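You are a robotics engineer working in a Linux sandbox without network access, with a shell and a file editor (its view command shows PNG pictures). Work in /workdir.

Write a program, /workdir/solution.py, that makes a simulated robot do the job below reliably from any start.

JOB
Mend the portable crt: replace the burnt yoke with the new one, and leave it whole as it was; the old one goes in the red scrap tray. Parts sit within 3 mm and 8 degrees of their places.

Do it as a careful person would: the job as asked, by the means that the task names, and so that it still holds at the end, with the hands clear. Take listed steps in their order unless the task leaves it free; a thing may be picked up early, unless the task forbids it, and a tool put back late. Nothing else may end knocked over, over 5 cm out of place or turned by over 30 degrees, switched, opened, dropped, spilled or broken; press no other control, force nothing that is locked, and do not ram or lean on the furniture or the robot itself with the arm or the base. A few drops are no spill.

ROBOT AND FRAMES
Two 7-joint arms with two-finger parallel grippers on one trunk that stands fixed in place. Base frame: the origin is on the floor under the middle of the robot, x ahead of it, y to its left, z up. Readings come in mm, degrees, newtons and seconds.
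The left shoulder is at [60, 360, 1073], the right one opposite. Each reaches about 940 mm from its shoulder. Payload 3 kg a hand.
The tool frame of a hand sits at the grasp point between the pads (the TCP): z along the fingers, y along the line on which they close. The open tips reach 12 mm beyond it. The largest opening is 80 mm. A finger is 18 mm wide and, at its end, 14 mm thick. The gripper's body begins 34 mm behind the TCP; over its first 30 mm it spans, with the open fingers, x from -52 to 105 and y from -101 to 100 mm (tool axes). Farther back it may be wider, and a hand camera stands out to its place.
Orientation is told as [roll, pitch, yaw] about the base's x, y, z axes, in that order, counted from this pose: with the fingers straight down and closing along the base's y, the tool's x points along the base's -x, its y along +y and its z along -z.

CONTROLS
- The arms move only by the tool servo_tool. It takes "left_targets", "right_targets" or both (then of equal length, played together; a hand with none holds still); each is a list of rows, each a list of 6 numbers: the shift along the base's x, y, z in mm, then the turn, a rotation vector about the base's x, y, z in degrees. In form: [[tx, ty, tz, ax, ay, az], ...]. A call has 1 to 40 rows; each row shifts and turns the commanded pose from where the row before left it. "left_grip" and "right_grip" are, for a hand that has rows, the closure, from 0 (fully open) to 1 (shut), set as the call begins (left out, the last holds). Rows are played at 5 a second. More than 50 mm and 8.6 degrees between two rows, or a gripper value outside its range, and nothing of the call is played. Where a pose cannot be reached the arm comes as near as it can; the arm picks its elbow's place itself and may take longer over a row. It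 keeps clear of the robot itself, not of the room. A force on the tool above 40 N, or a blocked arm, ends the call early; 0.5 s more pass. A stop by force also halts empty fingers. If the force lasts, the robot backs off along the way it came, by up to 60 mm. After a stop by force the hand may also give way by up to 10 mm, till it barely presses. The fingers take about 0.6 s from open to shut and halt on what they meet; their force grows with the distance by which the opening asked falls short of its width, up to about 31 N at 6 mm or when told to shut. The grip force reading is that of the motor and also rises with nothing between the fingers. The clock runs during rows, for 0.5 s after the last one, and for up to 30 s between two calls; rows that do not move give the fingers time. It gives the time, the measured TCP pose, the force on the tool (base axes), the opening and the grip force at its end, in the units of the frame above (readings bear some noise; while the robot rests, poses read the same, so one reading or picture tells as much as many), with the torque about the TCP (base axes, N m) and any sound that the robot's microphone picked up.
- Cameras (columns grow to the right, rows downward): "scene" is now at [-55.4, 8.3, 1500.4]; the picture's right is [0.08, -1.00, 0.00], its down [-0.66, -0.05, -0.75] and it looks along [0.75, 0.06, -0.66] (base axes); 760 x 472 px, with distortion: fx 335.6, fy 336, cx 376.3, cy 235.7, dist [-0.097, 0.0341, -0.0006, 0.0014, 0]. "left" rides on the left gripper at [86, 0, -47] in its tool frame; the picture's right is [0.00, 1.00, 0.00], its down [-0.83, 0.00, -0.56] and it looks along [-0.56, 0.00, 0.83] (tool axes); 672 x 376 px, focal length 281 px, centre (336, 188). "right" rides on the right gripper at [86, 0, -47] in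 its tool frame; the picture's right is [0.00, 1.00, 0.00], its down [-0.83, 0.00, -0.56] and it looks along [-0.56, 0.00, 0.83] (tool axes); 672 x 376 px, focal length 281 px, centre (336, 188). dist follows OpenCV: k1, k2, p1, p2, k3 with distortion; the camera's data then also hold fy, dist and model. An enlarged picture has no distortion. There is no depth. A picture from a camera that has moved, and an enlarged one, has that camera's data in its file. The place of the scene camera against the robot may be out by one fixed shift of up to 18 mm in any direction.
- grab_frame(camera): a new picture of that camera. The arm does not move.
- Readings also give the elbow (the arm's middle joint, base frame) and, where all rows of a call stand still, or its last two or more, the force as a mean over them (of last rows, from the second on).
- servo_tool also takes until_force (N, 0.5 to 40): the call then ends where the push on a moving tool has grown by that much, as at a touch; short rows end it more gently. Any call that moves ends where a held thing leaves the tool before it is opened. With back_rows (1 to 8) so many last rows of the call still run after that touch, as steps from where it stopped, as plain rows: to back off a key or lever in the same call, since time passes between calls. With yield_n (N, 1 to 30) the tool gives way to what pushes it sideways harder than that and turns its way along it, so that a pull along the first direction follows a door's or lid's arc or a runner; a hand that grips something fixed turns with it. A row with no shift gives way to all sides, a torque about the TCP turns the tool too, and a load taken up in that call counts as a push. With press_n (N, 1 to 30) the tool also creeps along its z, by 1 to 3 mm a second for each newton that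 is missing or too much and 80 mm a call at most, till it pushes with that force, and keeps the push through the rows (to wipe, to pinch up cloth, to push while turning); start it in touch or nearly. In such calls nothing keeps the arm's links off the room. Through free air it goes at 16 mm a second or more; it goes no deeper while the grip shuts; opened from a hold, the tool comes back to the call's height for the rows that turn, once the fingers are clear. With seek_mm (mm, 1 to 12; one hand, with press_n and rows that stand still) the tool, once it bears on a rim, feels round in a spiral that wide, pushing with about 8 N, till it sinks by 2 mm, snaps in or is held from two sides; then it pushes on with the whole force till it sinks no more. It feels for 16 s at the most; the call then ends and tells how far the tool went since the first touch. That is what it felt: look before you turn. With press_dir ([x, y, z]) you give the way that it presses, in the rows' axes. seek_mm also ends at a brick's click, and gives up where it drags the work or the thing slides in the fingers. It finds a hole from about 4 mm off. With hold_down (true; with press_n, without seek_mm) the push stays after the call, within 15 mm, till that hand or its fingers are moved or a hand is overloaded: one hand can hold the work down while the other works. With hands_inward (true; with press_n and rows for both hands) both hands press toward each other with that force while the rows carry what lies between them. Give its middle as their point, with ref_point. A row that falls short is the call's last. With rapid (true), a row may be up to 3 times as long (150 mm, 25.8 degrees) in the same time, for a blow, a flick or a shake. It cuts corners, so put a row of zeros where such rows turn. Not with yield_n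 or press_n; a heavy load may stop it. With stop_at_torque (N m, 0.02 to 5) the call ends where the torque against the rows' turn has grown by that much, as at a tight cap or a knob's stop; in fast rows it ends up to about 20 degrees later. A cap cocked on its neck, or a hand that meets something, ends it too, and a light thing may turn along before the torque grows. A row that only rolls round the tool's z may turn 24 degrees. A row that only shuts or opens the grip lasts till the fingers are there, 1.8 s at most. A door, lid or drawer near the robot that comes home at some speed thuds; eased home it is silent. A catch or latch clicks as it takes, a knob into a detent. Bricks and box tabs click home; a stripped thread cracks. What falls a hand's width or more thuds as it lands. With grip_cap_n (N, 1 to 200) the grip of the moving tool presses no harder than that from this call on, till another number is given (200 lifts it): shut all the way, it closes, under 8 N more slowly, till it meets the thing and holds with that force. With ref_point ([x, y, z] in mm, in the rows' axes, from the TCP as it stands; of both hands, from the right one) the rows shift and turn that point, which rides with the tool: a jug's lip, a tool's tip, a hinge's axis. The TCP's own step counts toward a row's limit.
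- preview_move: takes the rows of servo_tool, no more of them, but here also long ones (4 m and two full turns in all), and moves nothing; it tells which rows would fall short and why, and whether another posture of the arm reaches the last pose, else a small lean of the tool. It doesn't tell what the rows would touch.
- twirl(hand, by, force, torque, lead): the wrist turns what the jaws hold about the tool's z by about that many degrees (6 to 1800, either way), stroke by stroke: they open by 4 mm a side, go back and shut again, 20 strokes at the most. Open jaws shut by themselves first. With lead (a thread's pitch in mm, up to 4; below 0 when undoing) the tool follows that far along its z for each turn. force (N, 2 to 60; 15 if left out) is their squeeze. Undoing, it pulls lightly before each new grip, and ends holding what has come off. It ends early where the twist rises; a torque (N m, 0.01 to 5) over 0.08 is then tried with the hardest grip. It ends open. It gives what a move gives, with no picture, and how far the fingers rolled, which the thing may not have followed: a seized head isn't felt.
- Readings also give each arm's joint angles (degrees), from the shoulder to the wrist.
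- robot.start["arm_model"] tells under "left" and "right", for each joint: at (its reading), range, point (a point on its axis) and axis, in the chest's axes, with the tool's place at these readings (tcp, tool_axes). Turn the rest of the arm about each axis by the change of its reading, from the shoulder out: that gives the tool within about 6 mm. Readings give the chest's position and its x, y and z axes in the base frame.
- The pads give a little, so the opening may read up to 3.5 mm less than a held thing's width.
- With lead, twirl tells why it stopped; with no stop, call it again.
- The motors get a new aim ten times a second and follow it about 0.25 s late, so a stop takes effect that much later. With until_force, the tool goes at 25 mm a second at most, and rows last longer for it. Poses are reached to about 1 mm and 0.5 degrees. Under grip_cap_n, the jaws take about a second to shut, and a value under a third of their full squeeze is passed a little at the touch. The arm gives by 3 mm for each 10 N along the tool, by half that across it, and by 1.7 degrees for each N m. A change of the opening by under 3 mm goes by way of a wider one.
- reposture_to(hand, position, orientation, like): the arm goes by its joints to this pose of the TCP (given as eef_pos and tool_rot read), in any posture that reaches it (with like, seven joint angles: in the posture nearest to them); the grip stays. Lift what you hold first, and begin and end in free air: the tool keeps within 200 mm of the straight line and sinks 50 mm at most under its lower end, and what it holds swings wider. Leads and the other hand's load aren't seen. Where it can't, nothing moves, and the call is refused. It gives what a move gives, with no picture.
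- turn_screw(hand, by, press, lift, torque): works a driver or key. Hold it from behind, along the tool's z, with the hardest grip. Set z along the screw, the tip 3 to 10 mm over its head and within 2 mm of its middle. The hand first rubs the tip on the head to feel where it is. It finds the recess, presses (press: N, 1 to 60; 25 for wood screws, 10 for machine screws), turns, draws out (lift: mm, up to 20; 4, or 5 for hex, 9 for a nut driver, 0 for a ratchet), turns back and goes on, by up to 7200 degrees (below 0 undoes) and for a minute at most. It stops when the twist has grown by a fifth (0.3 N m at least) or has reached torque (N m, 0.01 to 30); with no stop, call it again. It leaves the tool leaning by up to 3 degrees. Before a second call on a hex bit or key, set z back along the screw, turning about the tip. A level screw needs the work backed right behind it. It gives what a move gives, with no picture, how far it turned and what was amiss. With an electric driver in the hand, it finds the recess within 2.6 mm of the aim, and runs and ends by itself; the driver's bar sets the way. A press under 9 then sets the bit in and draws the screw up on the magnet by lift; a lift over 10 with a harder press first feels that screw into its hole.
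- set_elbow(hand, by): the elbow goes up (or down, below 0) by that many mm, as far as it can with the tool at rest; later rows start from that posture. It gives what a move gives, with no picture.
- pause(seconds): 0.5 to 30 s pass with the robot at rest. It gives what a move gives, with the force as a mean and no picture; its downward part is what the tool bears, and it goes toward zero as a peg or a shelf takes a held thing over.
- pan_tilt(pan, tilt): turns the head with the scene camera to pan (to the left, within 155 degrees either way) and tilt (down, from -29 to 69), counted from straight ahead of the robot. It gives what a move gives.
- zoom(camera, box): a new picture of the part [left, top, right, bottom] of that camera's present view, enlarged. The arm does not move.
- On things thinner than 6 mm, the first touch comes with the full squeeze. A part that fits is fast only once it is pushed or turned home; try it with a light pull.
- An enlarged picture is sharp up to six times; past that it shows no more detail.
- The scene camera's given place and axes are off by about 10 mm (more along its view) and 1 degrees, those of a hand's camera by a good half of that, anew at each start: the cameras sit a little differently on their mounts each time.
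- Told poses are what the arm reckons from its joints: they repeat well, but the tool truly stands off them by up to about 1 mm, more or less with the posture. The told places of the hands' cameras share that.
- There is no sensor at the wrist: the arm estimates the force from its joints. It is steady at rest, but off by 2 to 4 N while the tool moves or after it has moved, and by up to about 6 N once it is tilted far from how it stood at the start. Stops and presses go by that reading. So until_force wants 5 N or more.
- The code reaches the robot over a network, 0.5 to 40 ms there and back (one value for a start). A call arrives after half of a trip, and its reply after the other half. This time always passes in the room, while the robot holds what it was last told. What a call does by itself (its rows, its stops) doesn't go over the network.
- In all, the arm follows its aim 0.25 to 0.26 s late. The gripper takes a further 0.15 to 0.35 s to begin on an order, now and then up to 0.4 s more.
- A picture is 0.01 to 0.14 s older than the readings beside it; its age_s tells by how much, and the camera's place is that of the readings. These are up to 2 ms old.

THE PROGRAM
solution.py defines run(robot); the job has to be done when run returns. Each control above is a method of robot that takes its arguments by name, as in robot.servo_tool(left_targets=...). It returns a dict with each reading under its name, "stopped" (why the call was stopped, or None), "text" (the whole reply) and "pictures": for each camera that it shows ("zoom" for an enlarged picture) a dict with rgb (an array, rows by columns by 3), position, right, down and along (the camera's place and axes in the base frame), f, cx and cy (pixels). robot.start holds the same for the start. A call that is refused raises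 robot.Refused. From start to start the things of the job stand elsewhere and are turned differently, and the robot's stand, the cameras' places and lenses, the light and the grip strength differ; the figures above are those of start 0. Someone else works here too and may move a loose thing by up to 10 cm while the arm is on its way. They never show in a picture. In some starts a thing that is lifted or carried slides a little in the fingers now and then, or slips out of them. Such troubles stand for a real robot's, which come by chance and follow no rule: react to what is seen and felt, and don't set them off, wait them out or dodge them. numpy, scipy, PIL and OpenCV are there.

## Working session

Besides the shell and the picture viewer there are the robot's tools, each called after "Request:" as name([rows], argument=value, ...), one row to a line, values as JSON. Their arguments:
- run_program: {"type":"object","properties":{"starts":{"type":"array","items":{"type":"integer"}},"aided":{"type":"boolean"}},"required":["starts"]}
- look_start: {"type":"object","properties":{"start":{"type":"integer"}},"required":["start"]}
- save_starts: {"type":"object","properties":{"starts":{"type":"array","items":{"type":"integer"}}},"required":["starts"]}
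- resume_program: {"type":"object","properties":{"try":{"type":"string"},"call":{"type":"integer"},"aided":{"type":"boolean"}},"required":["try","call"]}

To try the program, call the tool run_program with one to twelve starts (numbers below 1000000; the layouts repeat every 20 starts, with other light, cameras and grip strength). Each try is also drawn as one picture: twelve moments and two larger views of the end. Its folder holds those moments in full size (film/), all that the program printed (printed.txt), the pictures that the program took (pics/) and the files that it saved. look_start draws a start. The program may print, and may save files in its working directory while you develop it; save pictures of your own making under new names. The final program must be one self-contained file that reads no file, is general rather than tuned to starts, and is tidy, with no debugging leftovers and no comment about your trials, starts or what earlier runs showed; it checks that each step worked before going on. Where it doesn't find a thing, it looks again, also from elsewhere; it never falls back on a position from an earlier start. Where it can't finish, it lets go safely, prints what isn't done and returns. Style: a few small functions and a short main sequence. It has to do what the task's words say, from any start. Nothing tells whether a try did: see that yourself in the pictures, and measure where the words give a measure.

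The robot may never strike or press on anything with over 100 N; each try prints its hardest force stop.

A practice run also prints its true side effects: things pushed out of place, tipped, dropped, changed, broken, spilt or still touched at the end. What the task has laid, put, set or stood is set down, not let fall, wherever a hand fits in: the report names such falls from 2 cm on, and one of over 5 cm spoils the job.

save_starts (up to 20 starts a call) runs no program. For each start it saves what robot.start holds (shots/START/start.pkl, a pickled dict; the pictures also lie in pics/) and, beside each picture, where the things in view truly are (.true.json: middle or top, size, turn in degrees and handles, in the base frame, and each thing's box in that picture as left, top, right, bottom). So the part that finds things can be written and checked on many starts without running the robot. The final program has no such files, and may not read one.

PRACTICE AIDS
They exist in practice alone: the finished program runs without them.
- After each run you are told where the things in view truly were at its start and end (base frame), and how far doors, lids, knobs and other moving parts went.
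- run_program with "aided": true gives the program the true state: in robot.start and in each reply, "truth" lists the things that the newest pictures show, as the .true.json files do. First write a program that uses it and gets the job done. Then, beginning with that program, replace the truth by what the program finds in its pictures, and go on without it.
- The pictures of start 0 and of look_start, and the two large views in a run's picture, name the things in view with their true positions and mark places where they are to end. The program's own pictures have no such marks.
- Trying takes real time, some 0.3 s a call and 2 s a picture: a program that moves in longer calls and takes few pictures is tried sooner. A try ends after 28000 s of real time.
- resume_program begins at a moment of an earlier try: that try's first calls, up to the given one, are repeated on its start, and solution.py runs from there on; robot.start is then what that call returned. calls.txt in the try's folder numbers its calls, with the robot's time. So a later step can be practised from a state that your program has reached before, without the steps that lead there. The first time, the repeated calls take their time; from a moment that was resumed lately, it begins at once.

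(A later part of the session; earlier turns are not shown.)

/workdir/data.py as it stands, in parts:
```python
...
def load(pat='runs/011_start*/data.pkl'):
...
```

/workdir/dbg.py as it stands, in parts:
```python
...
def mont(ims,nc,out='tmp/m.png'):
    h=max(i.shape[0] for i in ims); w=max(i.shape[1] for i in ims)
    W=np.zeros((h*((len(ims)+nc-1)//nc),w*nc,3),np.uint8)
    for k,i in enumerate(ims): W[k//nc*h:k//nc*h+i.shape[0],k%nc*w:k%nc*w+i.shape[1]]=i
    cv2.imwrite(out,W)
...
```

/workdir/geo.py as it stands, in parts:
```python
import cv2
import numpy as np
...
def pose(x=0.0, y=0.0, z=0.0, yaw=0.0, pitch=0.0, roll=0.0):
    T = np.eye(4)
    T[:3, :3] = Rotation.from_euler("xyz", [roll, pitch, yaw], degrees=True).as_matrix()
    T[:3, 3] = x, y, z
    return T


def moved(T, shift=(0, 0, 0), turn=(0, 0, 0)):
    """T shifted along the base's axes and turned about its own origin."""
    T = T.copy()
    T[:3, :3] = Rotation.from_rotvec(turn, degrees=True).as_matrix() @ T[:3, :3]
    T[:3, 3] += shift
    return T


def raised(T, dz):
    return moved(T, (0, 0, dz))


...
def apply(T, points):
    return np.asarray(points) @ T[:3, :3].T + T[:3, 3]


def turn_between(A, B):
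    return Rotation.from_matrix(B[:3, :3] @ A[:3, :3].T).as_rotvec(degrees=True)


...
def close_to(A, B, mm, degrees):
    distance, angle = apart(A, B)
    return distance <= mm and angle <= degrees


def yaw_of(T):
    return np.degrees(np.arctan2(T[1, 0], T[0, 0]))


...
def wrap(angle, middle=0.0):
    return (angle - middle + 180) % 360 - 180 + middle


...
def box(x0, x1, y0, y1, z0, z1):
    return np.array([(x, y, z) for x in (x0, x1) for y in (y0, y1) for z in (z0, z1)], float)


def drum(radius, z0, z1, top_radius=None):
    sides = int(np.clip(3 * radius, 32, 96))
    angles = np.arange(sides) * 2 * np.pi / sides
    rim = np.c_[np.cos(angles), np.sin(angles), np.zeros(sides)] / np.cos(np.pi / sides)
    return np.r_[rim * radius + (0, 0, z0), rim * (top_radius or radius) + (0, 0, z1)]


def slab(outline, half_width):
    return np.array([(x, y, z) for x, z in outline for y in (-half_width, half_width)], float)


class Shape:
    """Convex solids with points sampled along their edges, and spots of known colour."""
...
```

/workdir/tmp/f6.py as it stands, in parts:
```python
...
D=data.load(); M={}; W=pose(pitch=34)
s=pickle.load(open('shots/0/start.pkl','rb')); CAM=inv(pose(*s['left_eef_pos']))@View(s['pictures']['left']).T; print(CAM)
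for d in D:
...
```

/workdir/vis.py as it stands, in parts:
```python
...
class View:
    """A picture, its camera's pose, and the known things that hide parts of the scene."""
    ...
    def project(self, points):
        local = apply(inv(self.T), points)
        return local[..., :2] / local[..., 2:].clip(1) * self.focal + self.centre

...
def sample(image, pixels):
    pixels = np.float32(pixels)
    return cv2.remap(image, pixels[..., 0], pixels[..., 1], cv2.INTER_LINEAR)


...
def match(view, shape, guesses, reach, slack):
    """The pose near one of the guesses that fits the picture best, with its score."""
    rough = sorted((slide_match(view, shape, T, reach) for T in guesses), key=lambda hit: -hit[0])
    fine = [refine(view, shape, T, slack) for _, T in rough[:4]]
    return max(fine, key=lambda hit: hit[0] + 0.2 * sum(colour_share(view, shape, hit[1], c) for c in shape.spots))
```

View /workdir/tmp/m.png

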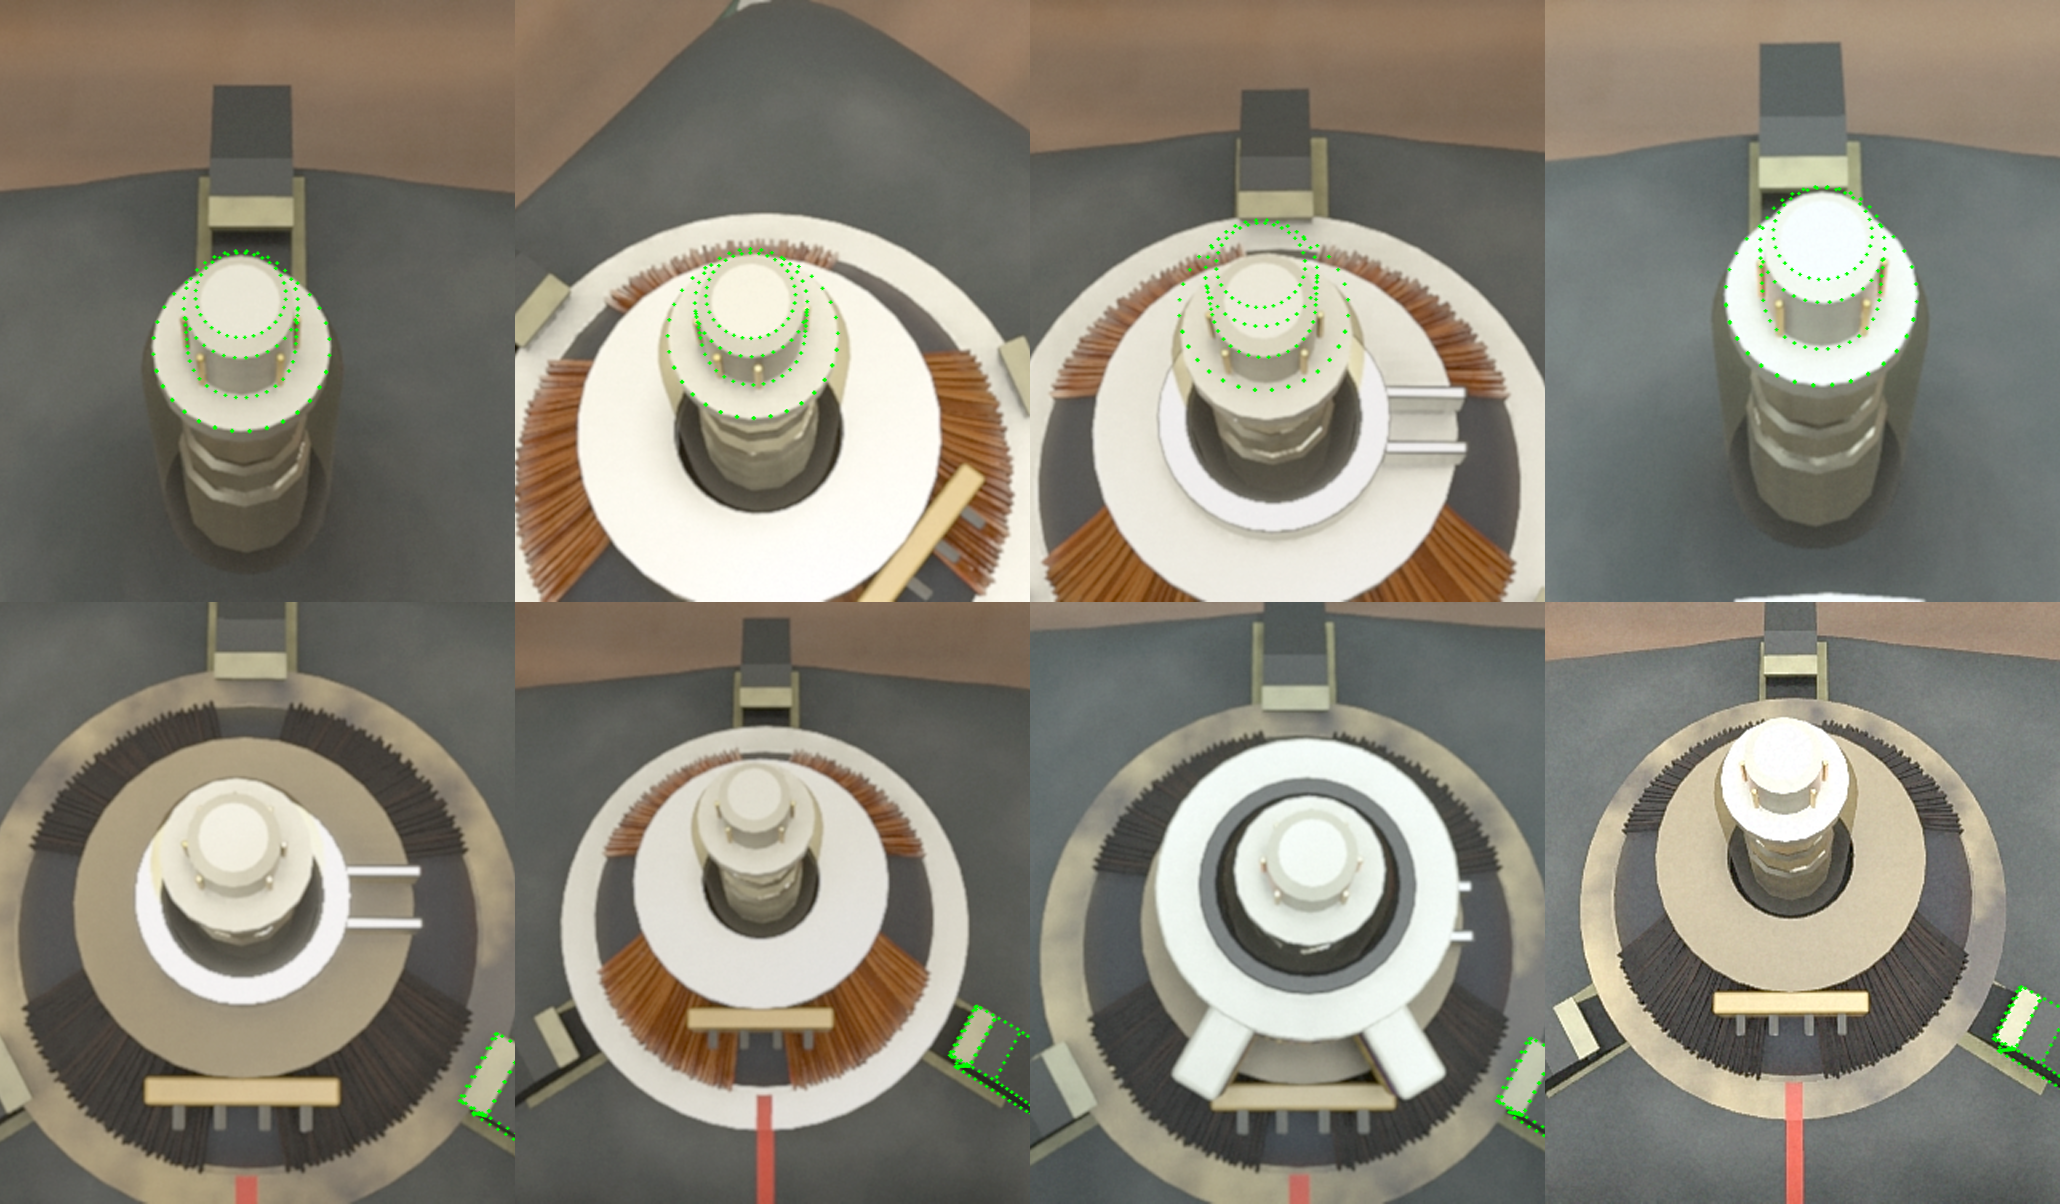

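```bash
cd /workdir && cat > parts.py <<'E'
from vis import *  # BUILD

# ---------------------------------------------------------------- the things
# Each has its origin in the middle of its underside, with x toward its red mark.

TABLE_HEIGHT = 740  # roughly; the tube's measured pose gives the rest
NECK_TOP = 237
SLANT = 48  # a hand that leans so far lets the neck pass in front of its palm


def fingers(gap):
    def section(half_width, inner, outer, z):
        return [(x, gap / 2 + y, z) for x in (-half_width, half_width) for y in (inner, outer)]

    pad = section(6.7, 0, 10.9, -11.1) + section(9, 0, 9.6, 6)
    plate = section(6.7, 10.9, 16, -11.1) + section(9, 9.6, 14.6, 6)
    shank = section(9, 8.5, 15.7, 6) + section(10.4, 16.4, 24.6, 21)
    return [np.array(solid) * (1, side, 1) for solid in (pad, plate, shank) for side in (-1, 1)]


def ring_shape(colour):
    tabs = [apply(pose(yaw=yaw), box(20.6, 31.7, -3.4, 3.4, 4, 5)) for yaw in (-30, 30)]
    band = drum(18, 8, 8)[:32:4]
    return Shape([drum(20.9, 2, 8), drum(15, 8, 9.8), drum(12.7, 9.75, 9.81)] + tabs, **{colour: band})


HAND_BODY = [slab([(-18, 35), (18, 35), (32, 60), (32, 105), (-32, 105), (-32, 60)], 101),
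             box(18, 52, -18, 18, 45, 84), slab([(-68, 28), (-107, 28), (-107, 72), (-68, 72), (-33, 100)], 22),
             box(-48, 48, -48, 48, 105, 170), box(-75, 75, -75, 75, 170, 290)]
YOKE_SOLIDS = [drum(53.1, 0, 4), drum(44.9, 4, 45, 25), drum(27.1, 46, 54), drum(12.6, 53.95, 54.01),
               box(27.2, 30.9, -16.3, 16.3, 37, 53.6), box(45, 53, -2, 2, 4, 4.3)]
NECK_SOLIDS = [drum(9.6, 221.7, 222), drum(6, 222, 232), drum(6, 232, 234, 4.7),
               slab([(55, 105), (85, 90), (85, 89.8)], 2.2)]
YOKE = Shape(YOKE_SOLIDS, red=[(x, 0, 4.3) for x in (47, 49, 51)])
CLAMP = Shape([drum(16.3, 0, 10), drum(12.5, 9.95, 10.01), box(3.4, 4.6, 15.7, 27.2, 0.5, 9.5),
               box(-4.6, -3.4, 15.7, 27.2, 0.5, 9.5)])
BOARD = Shape([box(-27, 27, -27, 27, 14.4, 16), box(-9.8, 9.8, -12.8, 12.8, 16, 28.3), drum(12.5, 0, 14.4),
               box(23, 27.2, -9.1, 9.1, 16, 16.3)],
              red=[(25, y, 16.3) for y in (-6, 0, 6)], green=box(-12, 12, -23, 23, 16, 16))
WEDGE = Shape([box(-15.7, -10.5, -7, 7, 8.5, 12.5),
               slab([(-10.5, 12.5), (-3.4, 12.5), (17.8, -1.8), (14.2, -17), (-10.5, -10)], 7)])
BARE_NECK = Shape(NECK_SOLIDS)
YOKED_NECK = Shape(NECK_SOLIDS + [solid + (0, 0, 117) for solid in YOKE_SOLIDS[:3]])
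GLASS = Shape([drum(11.3, 105, 222), drum(6.5, 222, NECK_TOP)])
FUNNEL = Shape([np.r_[box(-96, 96, -122, 122, 0, 50), drum(85, 0, 90)[::4], drum(40, 0, 108)[::4]]])
TRAY = Shape([box(-86, 86, -86, 86, 0, 32)])
WEDGE_GRIP = pose(3, 0, 18, yaw=180)
WEDGE_DRAWN = pose(8.6, 0, -2.8)  # down the funnel's slope, just clear of the yoke's flange


@dataclass(eq=False)
class Part:
    name: str
    shape: Shape
    seat: np.ndarray  # its pose on the tube
    width: float  # between the pads
    radius: float = 0  # of the room that it takes
    hold: float = 0  # height of the fingertips above its underside
    side: float = 0  # from where the hand comes, counted from the mark
    latches: bool = False
    T: np.ndarray = None  # where it was last known to be

    def slanted_grip(self, turn=0):
        return pose(yaw=self.side + turn) @ pose(2.9, 0, self.hold + 14.7, pitch=SLANT)

    def upright_grip(self, turn):
        return pose(z=self.hold + 12, yaw=self.side + turn)


def yoke(name):
    return Part(name, YOKE, pose(z=117), width=54, radius=54, hold=46.5)


def neck_parts():
    """In the order in which they go on."""
    rings = [Part(f"{colour} ring", ring_shape(colour), pose(z=z), width=41, radius=33, hold=1.2)
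             for colour, z in (("yellow", 182), ("purple", 192), ("white", 202))]
    return [Part("clamp", CLAMP, pose(z=172), width=32, radius=28, hold=1.2, side=-90, latches=True), *rings,
            Part("socket board", BOARD, pose(z=224), width=26, radius=39, hold=18, latches=True)]


def wedges():
    return [Part(f"wedge at {yaw} degrees", WEDGE, pose(yaw=yaw) @ pose(65, 0, 113), width=14)
            for yaw in (-60, 180, 60)]
E
cat > hand.py <<'E'
from parts import *  # BUILD

# ---------------------------------------------------------------- a hand

STILL = [[0.0] * 6]
EASY_POSTURE = [0, -20, 0, 125, 0, 75, 0]


class Mishap(Exception):
    """A step went wrong and may be tried again."""


class Failure(Exception):
    """The job cannot go on."""


class Hand:
    def __init__(self, robot, side):
        self.robot, self.side = robot, side
        self.outward = 1 if side == "left" else -1
        self.shoulder = np.add(robot.start["chest position"], robot.start["arm_model"][side]["point"][0])
        self.rest = pose(*(self.shoulder + (390, 40 * self.outward, 80)))
        self.read(robot.start)
        self.frame = View(robot.start["pictures"][side])
        self.frame_from = self.T
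        self.mount = np.eye(4)  # how the camera sits against its told place
        self.part = self.grip = None  # what is held, and the hand's pose in that part's frame

    def read(self, reply):
        roll, pitch, yaw = reply[f"{self.side}_tool_rot"]
        self.T = pose(*reply[f"{self.side}_eef_pos"], yaw, pitch, roll)
        self.gap = reply[f"{self.side}_finger_gap"]
        self.heard = reply.get("text", "")

    def bearing(self, T):
        x, y, _ = T[:3, 3] - self.shoulder
        return np.degrees(np.arctan2(y, x))

    def twist(self, T):
        """The hand's yaw against the arm's direction, alike for both arms, in the wrist's range."""
        return wrap((yaw_of(T) - self.bearing(T)) * self.outward, -25)

    def strain(self, T):
        """0 for an easy pose of the wrist, over 1 for one near a limit or in line with the forearm."""
        twist = self.twist(T)
        if T[2, 2] > 0.9:
            return abs(twist + 45) / 150
        return max((abs(twist) - 130) / (24 if twist < 0 else 15), (130 - abs(twist)) / 60)

    def line(self, start, goal, step, turn=8):
        ends = []
        for T in (start, goal):
            roll, pitch, _ = Rotation.from_matrix(T[:3, :3]).as_euler("xyz", degrees=True)
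            ends.append(np.r_[T[:3, 3], self.bearing(T) + self.twist(T) * self.outward, pitch, roll])
        way = ends[1] - ends[0]
        count = int(max(norm(way[:3]) / step, norm(way[3:]) / turn)) + 1
        return [pose(*place) for place in np.linspace(*ends, count + 1)[1:]]

    def rows(self, goals, step, turn=7.5):
        T, rows = self.T, []
        for goal in goals:
            for place in self.line(T, goal, step, turn):
                row = np.r_[place[:3, 3] - T[:3, 3], turn_between(T, place)].round(1)
                rows.append(row.tolist())
                T = moved(T, row[:3], row[3:])
        return rows

    def can_reach(self, *goals):
        reply = self.robot.preview_move(**{f"{self.side}_targets": self.rows(goals, 150, 20)[:40]})
        return "fall short" not in reply["text"]

    def play(self, rows, **options):
        reply = self.robot.servo_tool(**{f"{self.side}_targets": rows}, **options)
        self.read(reply)
        if self.part:
            self.part.T = self.T @ inv(self.grip)
            if self.gap < self.part.width - 5 or "left the tool" in reply["text"]:
                name, self.part = self.part.name, None
                raise Mishap(f"the {name} slipped out of the fingers")
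        return reply["stopped"]

    def move(self, *goals, step=45, feel=None):
        """Goes through the poses at step mm a row. With feel (N) it ends at a touch, and tells so."""
        rows = self.rows(goals, step) + STILL
        for first in range(0, len(rows), 40):
            stopped = self.play(rows[first:first + 40], **({"until_force": feel} if feel else {}))
            if stopped and feel:
                return True
            if stopped or "out of reach" in self.heard:
                raise Mishap(f"the {self.side} hand was held up: {stopped or 'out of reach'}")
        return False

    def place(self, goal, step=10):
        """Moves, and makes up for what the move was out."""
        for _ in range(3):
            self.move(goal, step=step)
            if close_to(self.T, goal, 0.7, 1):
                return

    def set_gap(self, gap):
        self.part = None
        if abs(min(gap, 80) - self.gap) > 1:
            self.play(STILL * 4, **{f"{self.side}_grip": 1 - min(gap, 80) / 80})

    def grasp(self, part):
        grip = inv(part.T) @ self.T
        self.set_gap(0)
        if abs(self.gap - part.width) > 3:
            raise Mishap(f"the fingers shut to {self.gap} mm, which is not the {part.name}")
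        self.part, self.grip = part, grip

    def relax(self):
        self.read(self.robot.reposture_to(hand=self.side, position=self.rest[:3, 3].tolist(),
                                          orientation=[0, 0, 0], like=EASY_POSTURE))

    def view(self, around=None, radius=0):
        """A new picture: whole, or enlarged around a pose."""
        if around is None:
            picture = self.robot.grab_frame(camera=self.side)["pictures"][self.side]
        else:
            corners = apply(self.frame_from @ inv(self.T) @ around, drum(radius, 0, 0))
            pixels = self.frame.project(corners).clip(0, self.frame.rgb.shape[1::-1]).astype(int)
            part = pixels.min(axis=0).tolist() + pixels.max(axis=0).tolist()
            picture = self.robot.zoom(camera=self.side, box=part)["pictures"]["zoom"]
        blockers = [(Shape(fingers(self.gap)), self.T)] + ([(self.part.shape, self.part.T)] if self.part else [])
        return View(picture, self.mount, blockers)

    def correct_mount(self, view, seen, true):
        self.mount = self.mount @ inv(view.T) @ true @ inv(seen) @ view.T

    def find_own_fingers(self):
        """With the camera looking down, its picture of the fingers tells how it sits on the hand."""
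        self.set_gap(80)
        view = self.view(self.T, 75)
        view.blockers = []
        guesses = [raised(self.T, dz) for dz in range(-28, 29, 2)]
        score, seen = match(view, Shape(fingers(80)), guesses, 22, (3, 3, 3, 0.1, 0.1, 0.5))
        if score > 0.45:
            self.correct_mount(view, seen, self.T)
        return score > 0.45
E
cat > tmp/f8.py <<'E'
import sys; sys.path.insert(0,'.')
from hand import *; from dbg import *; import data
ims=[]
for d in data.load():
    if d['tag']=='survey' and d['side']=='left':
        v=View(d['pic']); C=d['C']
        g=np.stack(np.meshgrid(np.arange(-260,340,2.),np.arange(100,700,2.),740),-1)[:,:,0]+C
        rgb=sample(v.smooth,v.project(g)); h,s,val=cv2.split(cv2.cvtColor(rgb,cv2.COLOR_RGB2HSV))
        sl=np.hypot(*[norm(sample(x,v.project(g)),axis=2) for x in v.slopes])/(val+20)
        hm=np.median(h[40:260,40:170]); print(hm,np.median(s[40:260,40:170]),np.median(val[40:260,40:170]))
        ims+=[np.uint8(rgb[:,:,::-1]),np.uint8(np.dstack([(sl>.06)*255,(abs(wrap(h-hm))>8)*255,((s<.3)&(val>70))*255]))]
mont(ims[:12],6)
E
sed -i 's/^import cv2$/from dataclasses import dataclass\n\nimport cv2/' geo.py; python3 tmp/f8.py
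```

```text
27.902054 0.43627918 89.7269
28.036144 0.43223506 88.68834
30.781767 0.33157763 95.70339
31.045464 0.32273853 101.002884
28.09425 0.38504252 112.15315
27.131475 0.36866394 133.46877
27.348042 0.35802847 132.69482
```

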